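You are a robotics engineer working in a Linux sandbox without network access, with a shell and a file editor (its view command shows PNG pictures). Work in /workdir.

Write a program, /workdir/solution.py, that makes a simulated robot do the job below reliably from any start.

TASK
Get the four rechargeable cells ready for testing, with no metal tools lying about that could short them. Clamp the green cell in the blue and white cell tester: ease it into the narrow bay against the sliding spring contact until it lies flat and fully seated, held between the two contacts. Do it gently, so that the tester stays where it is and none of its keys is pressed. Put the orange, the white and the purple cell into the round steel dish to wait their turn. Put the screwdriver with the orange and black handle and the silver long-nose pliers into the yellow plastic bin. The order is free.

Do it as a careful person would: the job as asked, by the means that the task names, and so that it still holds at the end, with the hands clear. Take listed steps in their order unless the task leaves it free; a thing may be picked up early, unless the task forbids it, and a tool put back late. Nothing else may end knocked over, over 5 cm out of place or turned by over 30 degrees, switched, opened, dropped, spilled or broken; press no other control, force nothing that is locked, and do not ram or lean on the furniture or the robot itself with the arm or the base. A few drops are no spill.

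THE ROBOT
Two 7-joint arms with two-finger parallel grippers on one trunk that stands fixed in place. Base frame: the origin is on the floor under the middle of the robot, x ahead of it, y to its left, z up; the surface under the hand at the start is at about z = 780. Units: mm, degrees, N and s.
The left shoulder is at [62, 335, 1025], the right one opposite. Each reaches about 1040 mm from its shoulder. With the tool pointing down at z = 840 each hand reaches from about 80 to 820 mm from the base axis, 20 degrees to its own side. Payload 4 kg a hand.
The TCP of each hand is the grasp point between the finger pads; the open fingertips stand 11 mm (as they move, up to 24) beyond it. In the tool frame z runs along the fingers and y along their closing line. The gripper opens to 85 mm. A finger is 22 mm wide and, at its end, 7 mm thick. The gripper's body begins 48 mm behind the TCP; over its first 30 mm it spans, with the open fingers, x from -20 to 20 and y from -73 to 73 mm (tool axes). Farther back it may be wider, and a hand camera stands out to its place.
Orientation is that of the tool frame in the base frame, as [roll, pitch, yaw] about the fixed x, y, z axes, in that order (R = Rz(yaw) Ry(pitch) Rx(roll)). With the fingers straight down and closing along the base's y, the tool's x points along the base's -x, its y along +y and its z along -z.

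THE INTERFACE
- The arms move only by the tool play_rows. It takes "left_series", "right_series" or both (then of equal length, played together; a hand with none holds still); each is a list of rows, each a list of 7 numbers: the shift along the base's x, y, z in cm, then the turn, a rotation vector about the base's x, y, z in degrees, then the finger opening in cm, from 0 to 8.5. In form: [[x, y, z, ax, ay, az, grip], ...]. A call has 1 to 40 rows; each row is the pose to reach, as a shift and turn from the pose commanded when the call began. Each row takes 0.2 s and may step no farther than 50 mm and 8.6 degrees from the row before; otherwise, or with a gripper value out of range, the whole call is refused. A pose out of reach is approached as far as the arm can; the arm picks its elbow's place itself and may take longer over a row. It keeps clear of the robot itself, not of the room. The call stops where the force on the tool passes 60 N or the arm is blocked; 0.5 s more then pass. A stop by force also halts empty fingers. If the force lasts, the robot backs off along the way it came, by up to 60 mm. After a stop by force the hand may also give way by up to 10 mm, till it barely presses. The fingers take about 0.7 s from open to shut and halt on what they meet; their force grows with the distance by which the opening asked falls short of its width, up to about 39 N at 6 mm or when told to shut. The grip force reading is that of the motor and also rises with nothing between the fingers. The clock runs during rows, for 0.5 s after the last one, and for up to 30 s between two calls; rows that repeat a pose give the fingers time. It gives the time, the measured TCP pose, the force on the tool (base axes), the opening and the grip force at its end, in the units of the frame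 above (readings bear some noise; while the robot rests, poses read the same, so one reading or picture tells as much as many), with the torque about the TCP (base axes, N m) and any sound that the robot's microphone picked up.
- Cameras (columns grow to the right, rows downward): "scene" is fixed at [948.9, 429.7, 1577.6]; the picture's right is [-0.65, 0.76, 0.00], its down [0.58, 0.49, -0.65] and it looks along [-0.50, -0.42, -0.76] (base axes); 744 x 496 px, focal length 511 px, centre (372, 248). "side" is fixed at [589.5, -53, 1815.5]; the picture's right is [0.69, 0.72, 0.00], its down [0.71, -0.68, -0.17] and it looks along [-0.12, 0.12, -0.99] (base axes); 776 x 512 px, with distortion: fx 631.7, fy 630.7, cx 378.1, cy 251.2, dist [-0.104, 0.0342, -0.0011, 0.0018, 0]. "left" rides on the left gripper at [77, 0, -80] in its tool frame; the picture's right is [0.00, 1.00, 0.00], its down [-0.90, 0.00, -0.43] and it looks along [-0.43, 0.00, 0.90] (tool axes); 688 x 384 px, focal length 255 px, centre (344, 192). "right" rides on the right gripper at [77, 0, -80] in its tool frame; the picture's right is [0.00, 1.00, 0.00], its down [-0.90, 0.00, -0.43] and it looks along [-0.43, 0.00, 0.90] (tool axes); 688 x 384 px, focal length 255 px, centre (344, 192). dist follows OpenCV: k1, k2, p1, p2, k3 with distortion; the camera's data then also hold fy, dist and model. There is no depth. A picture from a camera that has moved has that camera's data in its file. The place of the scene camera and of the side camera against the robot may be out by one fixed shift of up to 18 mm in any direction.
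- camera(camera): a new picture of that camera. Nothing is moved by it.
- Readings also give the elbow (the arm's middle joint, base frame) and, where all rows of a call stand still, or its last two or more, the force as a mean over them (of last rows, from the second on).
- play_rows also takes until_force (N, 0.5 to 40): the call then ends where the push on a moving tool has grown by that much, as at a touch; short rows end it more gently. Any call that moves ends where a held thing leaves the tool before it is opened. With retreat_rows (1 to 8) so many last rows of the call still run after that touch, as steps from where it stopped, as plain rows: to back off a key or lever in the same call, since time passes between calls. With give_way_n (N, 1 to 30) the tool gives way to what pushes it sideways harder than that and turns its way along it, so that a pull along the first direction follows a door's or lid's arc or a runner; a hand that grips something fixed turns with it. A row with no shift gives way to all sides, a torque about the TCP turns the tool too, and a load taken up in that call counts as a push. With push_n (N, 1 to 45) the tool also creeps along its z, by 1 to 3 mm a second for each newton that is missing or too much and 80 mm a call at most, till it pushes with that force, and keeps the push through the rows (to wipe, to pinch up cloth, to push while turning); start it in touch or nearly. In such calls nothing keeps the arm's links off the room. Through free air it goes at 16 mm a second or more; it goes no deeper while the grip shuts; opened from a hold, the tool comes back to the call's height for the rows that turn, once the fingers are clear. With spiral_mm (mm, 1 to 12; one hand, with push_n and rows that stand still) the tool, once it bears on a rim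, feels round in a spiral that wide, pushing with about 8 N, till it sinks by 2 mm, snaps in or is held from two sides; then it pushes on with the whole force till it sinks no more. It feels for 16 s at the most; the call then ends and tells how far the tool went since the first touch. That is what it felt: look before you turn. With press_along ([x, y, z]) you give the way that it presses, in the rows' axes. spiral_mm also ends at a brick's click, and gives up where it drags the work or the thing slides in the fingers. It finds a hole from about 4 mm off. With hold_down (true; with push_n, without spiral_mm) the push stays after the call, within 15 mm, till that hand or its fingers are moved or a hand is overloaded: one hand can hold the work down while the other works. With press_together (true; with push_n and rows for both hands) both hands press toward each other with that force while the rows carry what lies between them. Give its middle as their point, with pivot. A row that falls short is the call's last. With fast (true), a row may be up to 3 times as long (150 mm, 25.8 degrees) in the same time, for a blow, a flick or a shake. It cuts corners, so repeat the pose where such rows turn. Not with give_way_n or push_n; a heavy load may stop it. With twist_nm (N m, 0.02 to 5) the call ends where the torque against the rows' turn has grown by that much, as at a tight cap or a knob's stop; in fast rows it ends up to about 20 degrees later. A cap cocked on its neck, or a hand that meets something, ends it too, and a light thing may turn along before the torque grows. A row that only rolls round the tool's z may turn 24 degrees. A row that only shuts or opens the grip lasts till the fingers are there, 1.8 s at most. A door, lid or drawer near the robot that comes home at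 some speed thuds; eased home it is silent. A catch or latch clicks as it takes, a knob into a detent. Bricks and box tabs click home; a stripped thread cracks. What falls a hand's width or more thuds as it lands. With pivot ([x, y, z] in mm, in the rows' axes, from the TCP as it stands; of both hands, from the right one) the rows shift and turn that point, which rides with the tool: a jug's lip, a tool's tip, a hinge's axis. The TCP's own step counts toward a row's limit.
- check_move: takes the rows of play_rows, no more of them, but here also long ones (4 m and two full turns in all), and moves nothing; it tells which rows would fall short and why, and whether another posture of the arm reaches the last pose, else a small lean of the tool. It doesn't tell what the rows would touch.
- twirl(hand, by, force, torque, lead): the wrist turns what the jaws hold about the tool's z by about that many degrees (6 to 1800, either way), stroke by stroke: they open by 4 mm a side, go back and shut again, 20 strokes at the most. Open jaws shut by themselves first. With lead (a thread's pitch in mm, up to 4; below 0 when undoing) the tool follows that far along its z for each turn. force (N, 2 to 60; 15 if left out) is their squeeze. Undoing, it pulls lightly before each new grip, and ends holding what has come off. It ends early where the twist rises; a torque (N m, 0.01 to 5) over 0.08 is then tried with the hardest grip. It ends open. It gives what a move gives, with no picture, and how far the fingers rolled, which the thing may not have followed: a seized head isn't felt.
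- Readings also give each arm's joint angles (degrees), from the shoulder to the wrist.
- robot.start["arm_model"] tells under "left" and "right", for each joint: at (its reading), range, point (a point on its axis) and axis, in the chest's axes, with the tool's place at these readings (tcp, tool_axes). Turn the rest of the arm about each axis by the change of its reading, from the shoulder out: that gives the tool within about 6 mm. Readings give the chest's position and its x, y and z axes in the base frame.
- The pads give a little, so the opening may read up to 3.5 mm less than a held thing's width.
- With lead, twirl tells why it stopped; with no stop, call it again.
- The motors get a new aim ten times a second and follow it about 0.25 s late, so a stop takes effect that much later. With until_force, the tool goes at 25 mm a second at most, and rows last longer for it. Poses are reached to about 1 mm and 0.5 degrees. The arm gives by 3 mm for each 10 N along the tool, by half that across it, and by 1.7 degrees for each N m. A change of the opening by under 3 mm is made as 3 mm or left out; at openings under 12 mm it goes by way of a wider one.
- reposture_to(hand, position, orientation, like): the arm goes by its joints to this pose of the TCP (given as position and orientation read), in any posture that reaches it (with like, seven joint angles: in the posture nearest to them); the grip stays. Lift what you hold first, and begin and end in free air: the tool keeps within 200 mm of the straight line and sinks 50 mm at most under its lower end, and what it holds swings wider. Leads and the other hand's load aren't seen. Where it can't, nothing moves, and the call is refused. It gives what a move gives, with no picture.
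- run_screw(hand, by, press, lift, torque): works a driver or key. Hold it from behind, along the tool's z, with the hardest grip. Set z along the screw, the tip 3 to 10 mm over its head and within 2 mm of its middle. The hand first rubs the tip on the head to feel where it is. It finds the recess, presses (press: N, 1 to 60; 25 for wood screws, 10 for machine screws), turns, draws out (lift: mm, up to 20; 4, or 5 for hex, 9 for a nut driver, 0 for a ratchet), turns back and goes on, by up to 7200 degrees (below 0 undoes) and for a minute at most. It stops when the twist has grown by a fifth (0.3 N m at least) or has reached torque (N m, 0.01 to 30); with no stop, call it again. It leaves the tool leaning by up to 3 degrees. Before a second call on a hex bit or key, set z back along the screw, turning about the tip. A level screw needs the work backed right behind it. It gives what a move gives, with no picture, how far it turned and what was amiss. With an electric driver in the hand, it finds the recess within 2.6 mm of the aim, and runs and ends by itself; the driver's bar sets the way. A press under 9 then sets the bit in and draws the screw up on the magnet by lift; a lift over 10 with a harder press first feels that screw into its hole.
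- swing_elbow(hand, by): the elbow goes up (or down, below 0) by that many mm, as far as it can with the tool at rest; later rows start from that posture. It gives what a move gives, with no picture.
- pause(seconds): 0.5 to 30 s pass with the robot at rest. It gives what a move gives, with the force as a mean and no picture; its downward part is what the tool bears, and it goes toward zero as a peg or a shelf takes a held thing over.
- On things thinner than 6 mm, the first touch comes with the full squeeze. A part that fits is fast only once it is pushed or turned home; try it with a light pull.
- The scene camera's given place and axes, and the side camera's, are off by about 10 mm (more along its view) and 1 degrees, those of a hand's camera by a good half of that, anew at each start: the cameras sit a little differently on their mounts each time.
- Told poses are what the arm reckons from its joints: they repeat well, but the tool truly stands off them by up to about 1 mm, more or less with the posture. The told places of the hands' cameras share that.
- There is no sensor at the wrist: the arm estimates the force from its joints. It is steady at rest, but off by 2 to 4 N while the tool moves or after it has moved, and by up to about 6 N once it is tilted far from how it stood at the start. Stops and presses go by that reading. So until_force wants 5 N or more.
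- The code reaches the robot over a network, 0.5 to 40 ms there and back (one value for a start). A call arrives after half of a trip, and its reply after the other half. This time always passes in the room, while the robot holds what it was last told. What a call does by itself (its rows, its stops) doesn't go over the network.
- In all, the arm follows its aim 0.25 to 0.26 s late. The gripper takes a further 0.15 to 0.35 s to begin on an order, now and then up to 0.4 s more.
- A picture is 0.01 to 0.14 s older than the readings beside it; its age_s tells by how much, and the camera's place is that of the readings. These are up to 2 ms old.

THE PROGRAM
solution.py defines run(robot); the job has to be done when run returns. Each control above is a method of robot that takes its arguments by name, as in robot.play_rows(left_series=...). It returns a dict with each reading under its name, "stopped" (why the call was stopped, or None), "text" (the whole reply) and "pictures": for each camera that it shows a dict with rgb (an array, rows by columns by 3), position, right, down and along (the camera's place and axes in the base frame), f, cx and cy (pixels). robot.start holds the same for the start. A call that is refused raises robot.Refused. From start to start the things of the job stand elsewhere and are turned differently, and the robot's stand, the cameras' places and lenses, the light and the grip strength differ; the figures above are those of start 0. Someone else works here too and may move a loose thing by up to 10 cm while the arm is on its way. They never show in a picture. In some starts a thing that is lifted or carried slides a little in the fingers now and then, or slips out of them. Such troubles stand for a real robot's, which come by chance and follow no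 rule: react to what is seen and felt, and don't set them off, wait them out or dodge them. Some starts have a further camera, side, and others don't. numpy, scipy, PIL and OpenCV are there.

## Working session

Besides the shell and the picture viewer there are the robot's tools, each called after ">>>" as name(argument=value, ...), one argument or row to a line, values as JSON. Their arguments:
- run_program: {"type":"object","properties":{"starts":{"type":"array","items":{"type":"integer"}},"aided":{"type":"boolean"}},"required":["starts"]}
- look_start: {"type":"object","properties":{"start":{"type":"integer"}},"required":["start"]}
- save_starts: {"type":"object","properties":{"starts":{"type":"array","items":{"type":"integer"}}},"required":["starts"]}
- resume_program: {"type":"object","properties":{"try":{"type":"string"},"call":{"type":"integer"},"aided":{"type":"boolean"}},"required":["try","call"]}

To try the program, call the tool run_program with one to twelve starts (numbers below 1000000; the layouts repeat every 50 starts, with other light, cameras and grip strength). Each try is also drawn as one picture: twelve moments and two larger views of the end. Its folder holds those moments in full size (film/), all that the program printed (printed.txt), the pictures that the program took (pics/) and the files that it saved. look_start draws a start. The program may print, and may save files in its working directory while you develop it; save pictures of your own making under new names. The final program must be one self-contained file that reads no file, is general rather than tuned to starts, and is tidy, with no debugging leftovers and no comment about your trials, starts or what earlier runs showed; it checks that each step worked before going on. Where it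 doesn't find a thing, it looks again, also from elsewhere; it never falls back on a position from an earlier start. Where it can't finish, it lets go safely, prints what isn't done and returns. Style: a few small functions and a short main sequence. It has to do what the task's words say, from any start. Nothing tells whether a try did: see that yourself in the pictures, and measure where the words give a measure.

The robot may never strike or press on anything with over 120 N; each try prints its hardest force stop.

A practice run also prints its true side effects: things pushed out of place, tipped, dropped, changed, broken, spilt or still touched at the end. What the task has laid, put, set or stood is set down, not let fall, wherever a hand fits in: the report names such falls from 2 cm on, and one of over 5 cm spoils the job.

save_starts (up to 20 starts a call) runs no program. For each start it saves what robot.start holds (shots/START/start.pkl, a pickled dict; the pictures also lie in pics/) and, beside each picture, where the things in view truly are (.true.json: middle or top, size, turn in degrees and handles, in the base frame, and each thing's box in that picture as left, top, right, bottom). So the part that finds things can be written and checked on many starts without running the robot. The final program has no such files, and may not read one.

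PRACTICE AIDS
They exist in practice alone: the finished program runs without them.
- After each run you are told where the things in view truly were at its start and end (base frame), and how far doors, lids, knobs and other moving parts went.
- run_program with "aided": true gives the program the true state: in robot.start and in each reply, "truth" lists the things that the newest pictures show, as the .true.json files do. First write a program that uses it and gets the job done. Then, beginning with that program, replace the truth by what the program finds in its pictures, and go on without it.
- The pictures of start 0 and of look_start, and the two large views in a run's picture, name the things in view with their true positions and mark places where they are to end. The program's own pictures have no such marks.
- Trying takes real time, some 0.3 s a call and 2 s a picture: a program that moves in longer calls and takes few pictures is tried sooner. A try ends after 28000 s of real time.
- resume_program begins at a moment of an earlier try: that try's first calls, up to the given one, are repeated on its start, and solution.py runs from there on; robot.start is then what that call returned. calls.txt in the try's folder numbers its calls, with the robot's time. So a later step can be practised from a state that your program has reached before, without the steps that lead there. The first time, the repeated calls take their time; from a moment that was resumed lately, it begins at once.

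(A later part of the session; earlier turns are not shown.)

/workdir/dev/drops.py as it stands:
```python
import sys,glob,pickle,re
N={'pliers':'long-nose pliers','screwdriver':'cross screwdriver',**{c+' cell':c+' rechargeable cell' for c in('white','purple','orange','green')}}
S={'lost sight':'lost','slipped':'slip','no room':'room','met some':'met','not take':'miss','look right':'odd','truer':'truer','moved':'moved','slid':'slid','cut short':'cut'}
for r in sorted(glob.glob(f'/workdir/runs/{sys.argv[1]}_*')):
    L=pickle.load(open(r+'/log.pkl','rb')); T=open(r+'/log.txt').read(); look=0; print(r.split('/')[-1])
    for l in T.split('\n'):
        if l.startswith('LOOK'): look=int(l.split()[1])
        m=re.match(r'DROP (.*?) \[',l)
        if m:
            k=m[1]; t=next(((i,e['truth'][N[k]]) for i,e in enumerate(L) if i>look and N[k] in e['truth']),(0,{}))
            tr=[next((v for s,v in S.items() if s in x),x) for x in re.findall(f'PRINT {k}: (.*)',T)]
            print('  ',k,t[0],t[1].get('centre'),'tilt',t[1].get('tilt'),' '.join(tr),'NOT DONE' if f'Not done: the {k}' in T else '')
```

>>> run_program(
  starts=[18,31,44,22],
  aided=true,
)

```text
start 18: the program ran to its end; ended at 495 s after 198 calls; force stops 0; side effects: none; picture: runs/066_start18/film.png
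truly, at the start (base frame, mm): green rechargeable cell middle [267.0, -27.0, 787.0], turned 80.0 degrees; cell tester bay top [414.0, -207.0, 798.0], turned -78.0 degrees; orange rechargeable cell middle [287.0, -112.0, 787.0], turned -150.0 degrees; steel parts dish middle [545.0, 124.0, 801.0], turned 47.0 degrees; white rechargeable cell middle [600.0, -150.0, 787.0], turned -90.0 degrees; purple rechargeable cell middle [353.0, -94.0, 787.0], turned 7.0 degrees; cross screwdriver middle [541.0, -77.0, 795.0], turned -20.0 degrees; hardware bin middle [300.0, 115.0, 842.0], turned -95.0 degrees; long-nose pliers middle [792.0, 155.0, 783.0], turned 69.0 degrees; tester off button middle [408.0, -229.0, 800.0], slid to -0.0 (shut 0.0, open 2.0); tester zero button middle [420.0, -226.0, 800.0], slid to -0.0 (shut 0.0, open 2.0); inlet wire middle [314.0, -343.0, 817.0]; tester hold button middle [432.0, -225.0, 800.0], slid to -0.0 (shut 0.0, open 2.0); tester test button middle [445.0, -223.0, 800.0], slid to -0.0 (shut 0.0, open 2.0); earth wire middle [325.0, -333.0, 806.0]; shielding bag with spare parts middle [356.0, -230.0, 786.0], turned -90.0 degrees
truly, at the end (base frame, mm): green rechargeable cell middle [267.0, -27.0, 787.0], turned 80.0 degrees; cell tester bay top [414.0, -207.0, 798.0], turned -78.0 degrees; orange rechargeable cell middle [287.0, -112.0, 787.0], turned -150.0 degrees; steel parts dish middle [546.0, 124.0, 801.0], turned 47.0 degrees; white rechargeable cell middle [600.0, -150.0, 787.0], turned -90.0 degrees; purple rechargeable cell middle [353.0, -94.0, 787.0], turned 7.0 degrees; cross screwdriver middle [296.0, 126.0, 800.0], turned 26.0 degrees; hardware bin middle [300.0, 115.0, 842.0], turned -95.0 degrees; long-nose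 pliers middle [320.0, 151.0, 787.0], turned 63.0 degrees; red link wire middle [278.0, -560.0, 849.0]; red link wire middle [281.0, -549.0, 846.0]; black link wire middle [270.0, -556.0, 846.0]; sensor wire middle [347.0, -482.0, 835.0]; black link wire middle [284.0, -561.0, 839.0]; fan wire middle [316.0, -580.0, 839.0]; red meter wire middle [325.0, -586.0, 835.0]
truly, parts that move: tester off button slides from 0 (shut) to 2 (open) mm: -0 at the start, -0 to -0 on the way, -0 at the end; tester zero button slides from 0 (shut) to 2 (open) mm: -0 at the start, -0 to -0 on the way, -0 at the end; tester hold button slides from 0 (shut) to 2 (open) mm: -0 at the start, -0 to -0 on the way, -0 at the end; tester test button slides from 0 (shut) to 2 (open) mm: -0 at the start, -0 to -0 on the way, -0 at the end; pliers handle turns from 0 (shut) to 28 (open) degrees: -0 at the start, -0 to 0.1 on the way, -0 at the end; tester on button slides from 0 (shut) to 2 (open) mm: -0 at the start, -0 to -0 on the way, -0 at the end; alcohol spray trigger turns from 0 (shut) to 20 (open) degrees: -0 at the start, -0 to -0 on the way, -0 at the end; tester spring contact slides from 0 (shut) to 4 (open) mm: -0 at the start, -0 to -0 on the way, -0 at the end

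start 31: the program ran to its end; ended at 495 s after 199 calls; force stops 0; side effects: none; picture: runs/066_start31/film.png
truly, at the start (base frame, mm): green rechargeable cell middle [323.0, -61.0, 787.0], turned 47.0 degrees; cell tester bay top [464.0, -207.0, 798.0], turned -78.0 degrees; orange rechargeable cell middle [359.0, -147.0, 787.0], turned -115.0 degrees; steel parts dish middle [620.0, 110.0, 801.0], turned -90.0 degrees; white rechargeable cell middle [577.0, -135.0, 787.0], turned 95.0 degrees; purple rechargeable cell middle [420.0, -110.0, 787.0], turned -90.0 degrees; cross screwdriver middle [580.0, -40.0, 795.0], turned -10.0 degrees; hardware bin middle [385.0, 115.0, 842.0], turned -90.0 degrees; long-nose pliers middle [770.0, 17.0, 783.0], turned 168.0 degrees; tester off button middle [458.0, -229.0, 800.0], slid to -0.0 (shut 0.0, open 2.0); tester zero button middle [470.0, -226.0, 800.0], slid to -0.0 (shut 0.0, open 2.0); tester hold button middle [482.0, -225.0, 800.0], slid to -0.0 (shut 0.0, open 2.0); tester test button middle [495.0, -223.0, 800.0], slid to -0.0 (shut 0.0, open 2.0); tester on button middle [509.0, -221.0, 800.0], slid to -0.0 (shut 0.0, open 2.0); shielding bag with spare parts middle [406.0, -230.0, 786.0], turned -90.0 degrees; inlet wire middle [364.0, -343.0, 817.0]
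truly, at the end (base frame, mm): green rechargeable cell middle [323.0, -61.0, 787.0], turned 47.0 degrees; cell tester bay top [464.0, -207.0, 798.0], turned -78.0 degrees; orange rechargeable cell middle [359.0, -147.0, 787.0], turned -115.0 degrees; steel parts dish middle [621.0, 111.0, 801.0], turned -90.0 degrees; white rechargeable cell middle [577.0, -135.0, 787.0], turned 95.0 degrees; purple rechargeable cell middle [420.0, -110.0, 787.0], turned -90.0 degrees; cross screwdriver middle [385.0, 141.0, 805.0], turned 24.0 degrees; hardware bin middle [384.0, 115.0, 842.0], turned -90.0 degrees; long-nose pliers middle [368.0, 138.0, 788.0], turned 82.0 degrees; black link wire middle [320.0, -556.0, 846.0]; red link wire middle [328.0, -560.0, 849.0]; red link wire middle [331.0, -549.0, 846.0]; black link wire middle [334.0, -561.0, 839.0]; yellow control board middle [273.0, -550.0, 815.0], turned -90.0 degrees; sensor wire middle [397.0, -482.0, 835.0]; fan wire middle [366.0, -580.0, 839.0]
truly, parts that move: tester off button slides from 0 (shut) to 2 (open) mm: -0 at the start, -0 to -0 on the way, -0 at the end; tester zero button slides from 0 (shut) to 2 (open) mm: -0 at the start, -0 to -0 on the way, -0 at the end; tester hold button slides from 0 (shut) to 2 (open) mm: -0 at the start, -0 to -0 on the way, -0 at the end; tester test button slides from 0 (shut) to 2 (open) mm: -0 at the start, -0 to -0 on the way, -0 at the end; tester on button slides from 0 (shut) to 2 (open) mm: -0 at the start, -0 to -0 on the way, -0 at the end; pliers handle turns from 0 (shut) to 28 (open) degrees: -0 at the start, -0 to 2.4 on the way, 0 at the end; mains fan rotor turns from 0 (shut) to 360 (open) degrees: -0 at the start, -0 to -0 on the way, -0 at the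 end; tester spring contact slides from 0 (shut) to 4 (open) mm: -0 at the start, -0 to -0 on the way, -0 at the end

start 44: the program ran to its end; ended at 164 s after 56 calls; force stops 0; side effects: none; picture: runs/066_start44/film.png
truly, at the start (base frame, mm): green rechargeable cell middle [383.0, -60.0, 787.0], turned -71.0 degrees; cell tester bay top [464.0, -207.0, 798.0], turned -78.0 degrees; orange rechargeable cell middle [347.0, -118.0, 787.0], turned 159.0 degrees; steel parts dish middle [620.0, 110.0, 801.0], turned -90.0 degrees; white rechargeable cell middle [663.0, -138.0, 787.0], turned -143.0 degrees; purple rechargeable cell middle [420.0, -110.0, 787.0], turned -90.0 degrees; cross screwdriver middle [580.0, -40.0, 795.0], turned -10.0 degrees; hardware bin middle [385.0, 115.0, 842.0], turned -90.0 degrees; long-nose pliers middle [766.0, 14.0, 783.0], turned -155.0 degrees; shielding bag with spare parts middle [406.0, -230.0, 786.0], turned -90.0 degrees; mains fan rotor middle [323.0, -303.0, 800.0], turned to -0.0 degrees (shut 0.0, open 360.0); inlet wire middle [364.0, -343.0, 817.0]; earth wire middle [375.0, -333.0, 806.0]; black barrel plug middle [412.0, -275.0, 785.0], turned -92.0 degrees; brown live wire middle [362.0, -346.0, 806.0]; black mains panel middle [317.0, -307.0, 799.0], turned -90.0 degrees
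truly, at the end (base frame, mm): green rechargeable cell middle [383.0, -60.0, 787.0], turned -71.0 degrees; cell tester bay top [464.0, -207.0, 798.0], turned -78.0 degrees; orange rechargeable cell middle [347.0, -118.0, 787.0], turned 159.0 degrees; steel parts dish middle [620.0, 110.0, 801.0], turned -90.0 degrees; white rechargeable cell middle [663.0, -138.0, 787.0], turned -143.0 degrees; purple rechargeable cell middle [420.0, -110.0, 787.0], turned -90.0 degrees; cross screwdriver middle [580.0, -40.0, 795.0], turned -10.0 degrees; hardware bin middle [385.0, 115.0, 842.0], turned -90.0 degrees; long-nose pliers middle [764.0, 14.0, 783.0], turned -156.0 degrees; black link wire middle [320.0, -556.0, 846.0]; red link wire middle [328.0, -560.0, 849.0]; red link wire middle [331.0, -549.0, 846.0]; black link wire middle [334.0, -561.0, 839.0]; sensor wire middle [397.0, -482.0, 835.0]; yellow control board middle [273.0, -550.0, 815.0], turned -90.0 degrees; fan wire middle [366.0, -580.0, 839.0]
truly, parts that move: mains fan rotor turns from 0 (shut) to 360 (open) degrees: -0 at the start, -0 to -0 on the way, -0 at the end; pliers handle turns from 0 (shut) to 28 (open) degrees: -0 at the start, -0 to 0.1 on the way, -0 at the end; tester hold button slides from 0 (shut) to 2 (open) mm: -0 at the start, -0 to -0 on the way, -0 at the end; tester on button slides from 0 (shut) to 2 (open) mm: -0 at the start, -0 to -0 on the way, -0 at the end; tester off button slides from 0 (shut) to 2 (open) mm: -0 at the start, -0 to -0 on the way, -0 at the end; tester zero button slides from 0 (shut) to 2 (open) mm: -0 at the start, -0 to -0 on the way, -0 at the end; tester test button slides from 0 (shut) to 2 (open) mm: -0 at the start, -0 to -0 on the way, -0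 at the end; tester spring contact slides from 0 (shut) to 4 (open) mm: -0 at the start, -0 to -0 on the way, -0 at the end
Stopped: it has slipped from the fingers
Not done: the pliers could not be seen to lie in the bin.
Not done: the screwdriver could not be seen to lie in the bin.
Not done: the white cell could not be seen to lie in the dish.
Not done: the purple cell could not be seen to lie in the dish.
Not done: the orange cell could not be seen to lie in the dish.
Not done: the green cell could not be seen to lie in the tester.

start 22: the program ran to its end; ended at 650 s after 253 calls; force stops 0; side effects: hardware bin was pushed out of place; hardware bin is still touched; picture: runs/066_start22/film.png
truly, at the start (base frame, mm): green rechargeable cell middle [320.0, -47.0, 787.0], turned 90.0 degrees; cell tester bay top [464.0, -157.0, 798.0], turned -78.0 degrees; orange rechargeable cell middle [310.0, -80.0, 787.0], turned -90.0 degrees; steel parts dish middle [620.0, 160.0, 801.0], turned -90.0 degrees; white rechargeable cell middle [651.0, -114.0, 787.0], turned 77.0 degrees; purple rechargeable cell middle [437.0, -71.0, 787.0], turned -151.0 degrees; cross screwdriver middle [491.0, -2.0, 795.0], turned 4.0 degrees; hardware bin middle [385.0, 165.0, 842.0], turned -90.0 degrees; long-nose pliers middle [776.0, 104.0, 783.0], turned -164.0 degrees; tester off button middle [458.0, -179.0, 800.0], slid to -0.0 (shut 0.0, open 2.0); tester zero button middle [470.0, -176.0, 800.0], slid to -0.0 (shut 0.0, open 2.0); tester hold button middle [482.0, -175.0, 800.0], slid to -0.0 (shut 0.0, open 2.0); tester test button middle [495.0, -173.0, 800.0], slid to -0.0 (shut 0.0, open 2.0); tester on button middle [509.0, -171.0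, 800.0], slid to -0.0 (shut 0.0, open 2.0); inlet wire middle [364.0, -293.0, 817.0]; earth wire middle [375.0, -283.0, 806.0]
truly, at the end (base frame, mm): green rechargeable cell middle [320.0, -47.0, 787.0], turned 90.0 degrees; cell tester bay top [464.0, -157.0, 798.0], turned -78.0 degrees; orange rechargeable cell middle [310.0, -80.0, 787.0], turned -90.0 degrees; steel parts dish middle [620.0, 161.0, 801.0], turned -88.0 degrees; white rechargeable cell middle [651.0, -114.0, 787.0], turned 77.0 degrees; purple rechargeable cell middle [437.0, -71.0, 787.0], turned -151.0 degrees; cross screwdriver middle [507.0, 132.0, 795.0], turned 100.0 degrees; hardware bin middle [194.0, 230.0, 831.0], turned -134.0 degrees; long-nose pliers middle [156.0, 238.0, 765.0], turned 52.0 degrees; red link wire middle [328.0, -510.0, 849.0]; black link wire middle [320.0, -506.0, 846.0]; red link wire middle [331.0, -499.0, 846.0]; black link wire middle [334.0, -511.0, 839.0]; yellow control board middle [273.0, -500.0, 815.0], turned -90.0 degrees; fan wire middle [366.0, -530.0, 839.0]; sensor wire middle [397.0, -432.0, 835.0]
truly, parts that move: tester off button slides from 0 (shut) to 2 (open) mm: -0 at the start, -0 to -0 on the way, -0 at the end; tester zero button slides from 0 (shut) to 2 (open) mm: -0 at the start, -0 to -0 on the way, -0 at the end; tester hold button slides from 0 (shut) to 2 (open) mm: -0 at the start, -0 to -0 on the way, -0 at the end; tester test button slides from 0 (shut) to 2 (open) mm: -0 at the start, -0 to -0 on the way, -0 at the end; tester on button slides from 0 (shut) to 2 (open) mm: -0 at the start, -0 to -0 on the way, -0 at the end; pliers handle turns from 0 (shut) to 28 (open) degrees: -0 at the start, -0 to 1.3 on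 the way, -0 at the end; mains fan rotor turns from 0 (shut) to 360 (open) degrees: -0 at the start, -0 to -0 on the way, -0 at the end; tester spring contact slides from 0 (shut) to 4 (open) mm: -0 at the start, -0 to -0 on the way, -0 at the end
solution.py:1184: RuntimeWarning: invalid value encountered in arccos
  note('ASKEW', thing.name, c.name, *(() if thing.pose is None else (carry(thing.pose, [(-30 if thing.name == 'pliers' else 55, 0, thing.shape.axis)])[0], float(np.degrees(np.arccos(thing.pose[2, 2]))))), 'true', t.get('centre'), t.get('tilt'))
Not done: the screwdriver could not be seen to lie in the bin.
```

```bash
cd /workdir/dev; python3 drops.py 066; grep -h ASKEW ../runs/066_*/log.txt
```

```text
066_start18
   pliers 19 [538.0, 18.0, 812.0] tilt 22 moved 
   screwdriver 41 [588.0, 78.0, 827.0] tilt 18  
066_start22
   pliers 19 [633.0, 30.0, 783.0] tilt 0  
   screwdriver 32 [518.0, 137.0, 795.0] tilt 69 lost cut cut cut cut cut cut cut lost NOT DONE
066_start31
   pliers 19 [596.0, 127.0, 814.0] tilt 162  
   screwdriver 44 [674.0, 144.0, 827.0] tilt 19  
066_start44
ASKEW pliers dish [524.3  19.1 813. ] 21.1 true [538.0, 18.0, 812.0] 22
ASKEW pliers dish [524.4  18.7 812.8] 21.0 true [538.0, 18.0, 812.0] 22
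ASKEW screwdriver dish [585.7  79.2 823.3] 11.4 true [588.0, 78.0, 827.0] 18
ASKEW screwdriver bin [515.4 135.5 795. ] nan true [518.0, 137.0, 795.0] 69
ASKEW pliers dish [583.6 122.6 816.3] 16.9 true [596.0, 127.0, 814.0] 162
ASKEW screwdriver dish [671.  143.  822.9] 11.3 true [674.0, 144.0, 827.0] 19
```

```bash
cd /workdir; ls; wc -l src/*.py; ls runs | tail -8; cat runs/066_start22/log.txt | head -150
```

```text
dev
pics
runs
shots
solution.py
src
src_v1
src_v3
start0
view
  119 src/a_head.py
  139 src/b_things.py
  285 src/c_see.py
  142 src/d_arm.py
   91 src/e_plan.py
  306 src/f_job.py
 1082 total
065_start31
065_start44
065_start5
065_start7
066_start18
066_start22
066_start31
066_start44
   8.0 right travel/park/swing/follow [ 249.7 -450.2 1149.5] gap 85.1 F [ 1.2 -0.9 -0.1] j7 4.9  
   14.5 left overlook/travel/swing/follow [ 354.7  190.7 1083. ] gap 85.1 F [ 0.8 -1.8 -1.4] j7 35.2  
LOOK 0 calibrate/scan/overlook/look
   17.9 left overlook/travel/swing/follow [ 678.2  143.8 1082.7] gap 85.1 F [ 0.7  0.5 -2.8] j7 32.0  
LOOK 1 calibrate/scan/overlook/look
    SPOT bin 0.90 [390.4 166.3 780. ] -0.21 err [5.4 1.3 0. ] -0.2  
   26.1 left overlook/travel/swing/follow [441.7 182.5 998.2] gap 85.1 F [3.5 0.9 0.4] j7 147.0  
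LOOK 2 run/calibrate/overlook/look
   30.9 left overlook/travel/swing/follow [ 374.5  217.  1097.9] gap 85.1 F [ 0.7 -0.8 -0.9] j7 68.0  
LOOK 3 run/calibrate/overlook/look
   38.8 left overlook/travel/swing/follow [339.5 149.9 998. ] gap 85.1 F [ 1.5 -0.3 -2. ] j7 -72.6  
LOOK 4 run/calibrate/overlook/look
   43.2 left overlook/travel/swing/follow [ 407.5  115.3 1097.9] gap 85.1 F [ 1.   0.1 -1.6] j7 -143.4  
LOOK 5 run/calibrate/overlook/look
    FIT mount [-4.6 -0.9  0.1 -0.9  1.7  3.   0.2  0.8 -0. ] 0.89
   51.7 left travel/park/swing/follow [ 249.9  450.4 1150.3] gap 85.1 F [0.5 0.5 1. ] j7 4.3  
   55.7 right overlook/travel/swing/follow [ 320.1  -88.7 1083. ] gap 85.1 F [ 1.  -0.2 -1. ] j7 -28.6  
LOOK 6 calibrate/scan/overlook/look
   58.1 right overlook/travel/swing/follow [ 576.4  -83.8 1082.9] gap 85.1 F [ 0.5 -0.4 -0.6] j7 -22.4  
LOOK 7 calibrate/scan/overlook/look
    SPOT tester 0.95 [ 463.  -157.6  780. ] 11.9 err [-1.1 -0.4  0. ] 0.4  
   65.5 right overlook/travel/swing/follow [ 529.2 -106.7  989.9] gap 85.1 F [ 1.4 -0.3 -1.8] j7 -136.7  
   70.0 right travel/lower/move/follow [ 529.1 -106.7  890.9] gap 85.1 F [ 1.7 -0.5 -1. ] j7 -138.2  
LOOK 8 run/calibrate/overlook/look
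   71.4 right swing/rise/move/follow [ 529.  -107.4  990.6] gap 85.1 F [ 2.3 -1.1 -1.8] j7 -136.9  
   75.5 right overlook/travel/swing/follow [ 458.2 -134.6  990.4] gap 85.1 F [ 1.3 -0.5 -2.1] j7 -69.7  
LOOK 9 run/calibrate/overlook/look
   82.9 right overlook/travel/swing/follow [ 486.7 -205.5  989.6] gap 85.1 F [ 0.4 -1.5 -1.6] j7 61.2  
   87.4 right travel/lower/move/follow [ 486.9 -205.1  890.4] gap 85.1 F [ 0.7 -0.9 -0.6] j7 63.9  
LOOK 10 run/calibrate/overlook/look
   88.7 right swing/rise/move/follow [ 486.2 -205.   990.3] gap 85.1 F [ 0.2 -0.8 -2.1] j7 61.4  
   93.2 right overlook/travel/swing/follow [ 557.1 -177.2  991.2] gap 85.1 F [ 1.  -0.9 -1.3] j7 137.1  
LOOK 11 run/calibrate/overlook/look
    FIT mount [ 2.1 -0.5 -0.1  0.4 -1.9  2.3  0.1  0.   0.1] 0.96
   100.9 right travel/park/swing/follow [ 249.9 -450.  1149.9] gap 85.1 F [ 1.6 -0.3 -1.4] j7 4.8  
   104.1 left overlook/travel/swing/follow [ 344.5  174.  1065.5] gap 85.1 F [-0.2 -1.5 -2.1] j7 4.8  
LOOK 12 survey/scan/overlook/look
   107.5 left overlook/travel/swing/follow [ 671.1  125.9 1065.6] gap 85.1 F [-1.7 -1.8 -1.5] j7 8.4  
LOOK 13 survey/scan/overlook/look
   111.3 left travel/park/swing/follow [ 249.9  449.9 1149.9] gap 85.1 F [ 0.3 -1.1  0.4] j7 4.8  
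   115.0 right overlook/travel/swing/follow [ 327.9 -105.3 1065.4] gap 85.1 F [ 1.3 -0.7 -0.2] j7 3.7  
LOOK 14 survey/scan/overlook/look
   117.4 right overlook/travel/swing/follow [ 580.1 -102.5 1065.5] gap 85.1 F [ 0.2 -0.1 -0.1] j7 2.4  
LOOK 15 survey/scan/overlook/look
    SPOT dish 0.71 [621.7 161.9 780. ] -10.8 err [1.7 1.9 0. ] 0.0  
    SPOT green cell 0.98 [321.6 -48.3 780. ] 179.5 err [-1.6  1.3  0. ] -0.5  
    SPOT orange cell 0.98 [310.4 -80.9 780. ] 179.7 err [ 0.4 -0.9  0. ] -0.3  
    SPOT purple cell 0.95 [437.8 -71.2 780. ] 118.9 err [0.5 0.6 0. ] -0.1  
    SPOT white cell 0.84 [ 653.2 -116.2  780. ] 167.2 err [-2.7  1.6  0. ] 0.2  
    SPOT screwdriver 0.91 [435.7  -7.7 780. ] 3.8 err [ 2.4 -1.9  0. ] -0.2  
    SPOT pliers 0.88 [805.1  80.  780. ] -62.6 err [3.  0.5 0.5] -1.0  
    GRASP left 4.6 [-58.  -23.   24.1] [   0.    3. -158.] 7
    PLACE left 12.1 [ 7.8 24.5  3.5] -0.0
    GRASP right -15.7 [-74.8 -36.6  27.4] [20.  0.  8.] 7
    PLACE right -4.4 [  7.8 -12.2   3.5] -30.0
   133.6 right travel/park/swing/follow [ 249.8 -450.6 1150.2] gap 85.1 F [ 2.1 -0.9 -1.1] j7 4.7  
   137.7 left pick_up/travel/swing/follow [716.1 133.2 989.9] gap 85.1 F [-0.7  1.1 -0.3] j7 26.1  
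   139.8 left pick_up/set_grip/move/follow [715.9 133.2 990.1] gap 22.7 F [-0.5  1.   0.4] j7 26.1  
LOOK 16 transfer/pick_up/confirm/look
    SPOT dish 0.72 [622.3 160.8 780. ] -10.5 err [2.3 0.8 0. ] 0.0  
    SPOT pliers 0.87 [804.9  80.1 780. ] -62.5 err [2.8 0.3 0.5] -0.9  
   146.2 left pick_up/lower/move/follow [754.8 121.3 853.5] gap 22.7 F [ 0.8 -0.4  1.1] j7 25.7  
LOOK 17 transfer/pick_up/confirm/look
    SPOT dish 0.39 [623.7 159.4 780. ] -10.9 err [ 3.7 -0.6  0. ] 0.0  
    SPOT pliers 0.84 [803.   82.1 780. ] -62.3 err [ 0.2 -0.4  0.5] -0.7  
   147.0 left transfer/pick_up/move/follow [755.4 122.2 844.7] gap 22.7 F [ 0.8  0.8 -1.3] j7 25.9  
   149.2 left pick_up/lower/move/follow [755.4 123.  804.5] gap 22.4 F [ 0.5 -0.7  1.9] j7 26.4  
   150.9 left pick_up/set_grip/move/follow [755.4 123.  804.8] gap 6.4 F [ 0.6 -1.   1.4] j7 26.4  
   152.2 left pick_up/lift/move/follow [755.3 123.1 848.6] gap 6.4 F [ 0.4 -0.1 -1.6] j7 25.8  
   153.9 left pick_up/lift/move/follow [712.2  23.9 873.6] gap 6.4 F [ 1.9  0.6 -0.9] j7 17.1  
   155.0 left lift/rise/move/follow [705.6  26.1 903.9] gap 6.4 F [ 1.1 -0.5 -3.4] j7 16.9  
   156.3 left lift/rise/move/follow [679.6  38.8 989.5] gap 6.4 F [ 1.4  0.5 -1.1] j7 16.8  
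LOOK 18 transfer/pick_up/lift/look
    FIT gauge [0. 0. 0.] 0.68
    FIT gauge [ 0.8 -0.4 -3. ] 0.69
   162.7 left transfer/travel/swing/follow [586.6  74.4 990.1] gap 6.4 F [ 1.8  0.  -2.5] j7 -93.2  
   164.4 left transfer/set_grip/move/follow [586.6  74.5 989.9] gap 17.9 F [ 1.8  0.3 -1.5] j7 -93.1  
DROP pliers [625.3 159.4]
JOB pliers
   167.5 left overlook/travel/swing/follow [345.4 123.5 990.4] gap 17.9 F [-0.5 -1.  -0.2] j7 -91.2  
LOOK 19 survey/scan/overlook/look
   171.5 left overlook/travel/swing/follow [681.3  75.7 989.3] gap 17.9 F [ 1.2  0.8 -0.7] j7 -60.5  
LOOK 20 survey/scan/overlook/look
   175.7 left travel/park/swing/follow [ 250.1  450.  1150.4] gap 17.9 F [ 1.6 -0.1 -1.5] j7 4.7  
   180.4 right overlook/travel/swing/follow [ 379.5 -124.   990. ] gap 85.1 F [ 1.5 -1.2 -0.6] j7 82.7  
LOOK 21 survey/scan/overlook/look
   183.1 right overlook/travel/swing/follow [ 624.1 -134.7  989.9] gap 85.1 F [-0.1 -1.  -0.9] j7 76.2  
LOOK 22 survey/scan/overlook/look
    SPOT pliers 0.88 [650.5  60.5 780. ] 41.5 err [ 1.6 -3.1  0.5] -0.9  
    GRASP left 4.9 [-57.   22.6  23.8] [  0.  -0. 158.] 7
    PLACE left 11.3 [  7.8 -24.5   3.5] -0.0
    GRASP right 4.9 [-57.   22.6  23.8] [  0.  -0. 158.] 7
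    PLACE right 11.8 [-15.7  30.6   3.5] 170.0
   196.3 right pick_up/travel/swing/follow [593.1  39.9 990.6] gap 85.1 F [ 0.9 -1.  -1.2] j7 -10.3  
   198.4 right pick_up/set_grip/move/follow [593.1  39.8 990.4] gap 23.2 F [ 0.9 -1.  -1.2] j7 -10.2  
LOOK 23 bring_home/pick_up/confirm/look
    SPOT dish 0.81 [620.4 160.9 780. ] -10.7 err [0.4 0.9 0. ] 0.0  
    SPOT white cell 0.83 [ 652.6 -116.4  780. ] 166.9 err [-2.1  2.   0. ] -0.1  
    SPOT pliers 0.89 [650.6  60.6 780. ] 41.5 err [ 1.7 -3.1  0.5] -0.9  
   204.6 right pick_up/lower/move/follow [592.8  39.8 853.8] gap 23.2 F [ 0.6 -0.8 -0.9] j7 -8.4  
LOOK 24 bring_home/pick_up/confirm/look
    SPOT dish 0.87 [620.9 158.9 780. ] -10.9 err [ 0.9 -1.1  0. ] 0.0  
    SPOT white cell 0.63 [ 652.1 -115.5  780. ] 166.3 err [-1.4  1.2  0. ] -0.7  
    SPOT pliers 0.86 [650.3  61.1 780. ] 41.5 err [ 1.9 -2.5  0.5] -0.9  
   205.6 right bring_home/pick_up/move/follow [592.1  40.4 844.1] gap 23.2 F [ 1.7 -1.2 -0.4] j7 -8.4  
   207.7 right pick_up/lower/move/follow [592.5  39.9 804.7] gap 23.2 F [ 0.8 -1.4  1. ] j7 -8.0  
   210.1 right pick_up/set_grip/move/follow [592.8  39.8 805. ] gap 6.4 F [ 1.6 -1.2  1.5] j7 -7.9  
   211.4 right pick_up/lift/move/follow [592.3  40.3 849.1] gap 6.4 F [ 1.3  0.3 -2.5] j7 -8.6  
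   212.5 right pick_up/lift/move/follow [592.5 -11.  874.1] gap 6.4 F [ 1.  -0.2 -1.7] j7 -4.3  
   213.6 right lift/rise/move/follow [592.5 -10.7 904.7] gap 6.4 F [ 1.6 -1.  -2. ] j7 -4.8  
   214.8 right lift/rise/move/follow [592.3 -10.7 989.6] gap 6.4 F [ 1.  -1.2 -2.2] j7 -6.1  
LOOK 25 bring_home/pick_up/lift/look
    FIT gauge [0. 0. 0.] 0.46
    FIT gauge [ 4.3  2.5 -9.6] 0.73
    PLACE right 11.8 [-15.7  30.6   3.5] 170.0
   221.4 right approach/travel/swing/follow [422.2  -6.  990.4] gap 6.4 F [ 1.3 -0.2 -2.4] j7 105.3  
   223.6 right approach/travel/swing/follow [422.4 164.4 989.7] gap 6.4 F [ 1.1 -0.3 -1.9] j7 102.2  
LOOK 26 put_away/approach/confirm/look
    FIT gauge [0. 0. 0.] 0.30
    FIT gauge [  6.2  -1.9 -13.6] 0.60
    SPOT bin 0.87 [386.7 164.2 780. ] -0.06 err [ 1.7 -0.8  0. ] -0.1  
    SPOT screwdriver 0.61 [436.7  -7.7 780. ] 3.6 err [ 3.5 -2.9  0. ] 0.6  
   226.5 right approach/lower/move/follow [423.  162.4 941.6] gap 6.4 F [ 1.1 -0.7 -1.9] j7 103.0  
LOOK 27 put_away/approach/confirm/look
    FIT gauge [0. 0. 0.] 0.39
    FIT gauge [  4.4   2.4 -10.3] 0.68
    SPOT bin 0.94 [386.7 164.3 780. ] -0.21 err [ 1.7 -0.7  0. ] -0.2  
    SPOT screwdriver 0.00   
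   233.0 right put_away/lower/move/follow [423.1 162.4 809.2] gap 6.4 F [-0.1 -0.3 -2.2] j7 105.3  
   234.7 right release/set_grip/move/follow [423.  162.4 809. ] gap 14.8 F [-0.3 -0.4 -1.2] j7 105.3  
   235.8 right put_away/rise/move/follow [423.  162.6 839.2] gap 14.8 F [ 0.8 -0.3 -0.7] j7 105.5  
   237.2 right put_away/rise/move/follow [423.2 162.4 990.4] gap 14.8 F [ 1.1 -0.3 -1.9] j7 102.4  
   239.3 right put_away/set_grip/move/follow [423.3 162.5 990.1] gap 85.1 F [ 0.9 -0.3 -0.8] j7 102.4  
LOOK 28 transfer/bring_home/put_away/look
    SPOT pliers 0.87 [371.7 192.1 783.5] 170.9 err [-2.3 -0.3  0. ] -0.5  
    GRASP left 7.5 [10.   0.  28.5] [  0.  -0. 180.] 32
    PLACE left 10.2 [-54.9  -6.1   3.5] -20.0
    GRASP right 7.5 [10.   0.  28.5] [  0.  -0. 180.] 32
    PLACE right 10.4 [-39.2 -24.5   3.5] 30.0
   251.0 right pick_up/travel/swing/follow [446.9  -7.5 990.4] gap 85.1 F [ 1.7 -0.6 -0.9] j7 -35.5  
   252.9 right pick_up/set_grip/move/follow [446.9  -7.4 990.4] gap 48.4 F [ 1.8 -0.6 -0.9] j7 -35.5  
LOOK 29 transfer/pick_up/confirm/look
    SPOT bin 0.85 [386.3 163.9 780. ] 0.1 err [ 1.3 -1.1  0. ] 0.1  
    SPOT tester 0.93 [ 465.  -157.6  780. ] 11.7 err [ 0.8 -0.7  0. ] 0.2  
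    SPOT green cell 0.90 [321.4 -48.1 780. ] 179.9 err [-1.4  1.1  0. ] -0.1  
    SPOT orange cell 0.58 [309.8 -81.2 780. ] 179.6 err [-0.2 -1.2  0. ] -0.4  
    SPOT purple cell 0.87 [437.1 -71.4 780. ] 119.2 err [ 0.4 -0.2  0. ] 0.2  
    SPOT screwdriver 0.92 [434.1  -6.1 780. ] 3.0 err [ 1.  -1.1  0. ] 0.0  
    SPOT pliers 0.58 [369.3 192.9 783.5] 171.6 err [ 0.2 -0.7  0. ] 0.2  
   260.2 right pick_up/lower/move/follow [444.2  -5.8 858.1] gap 48.4 F [ 1.7 -0.7 -0.8] j7 -36.2  
```

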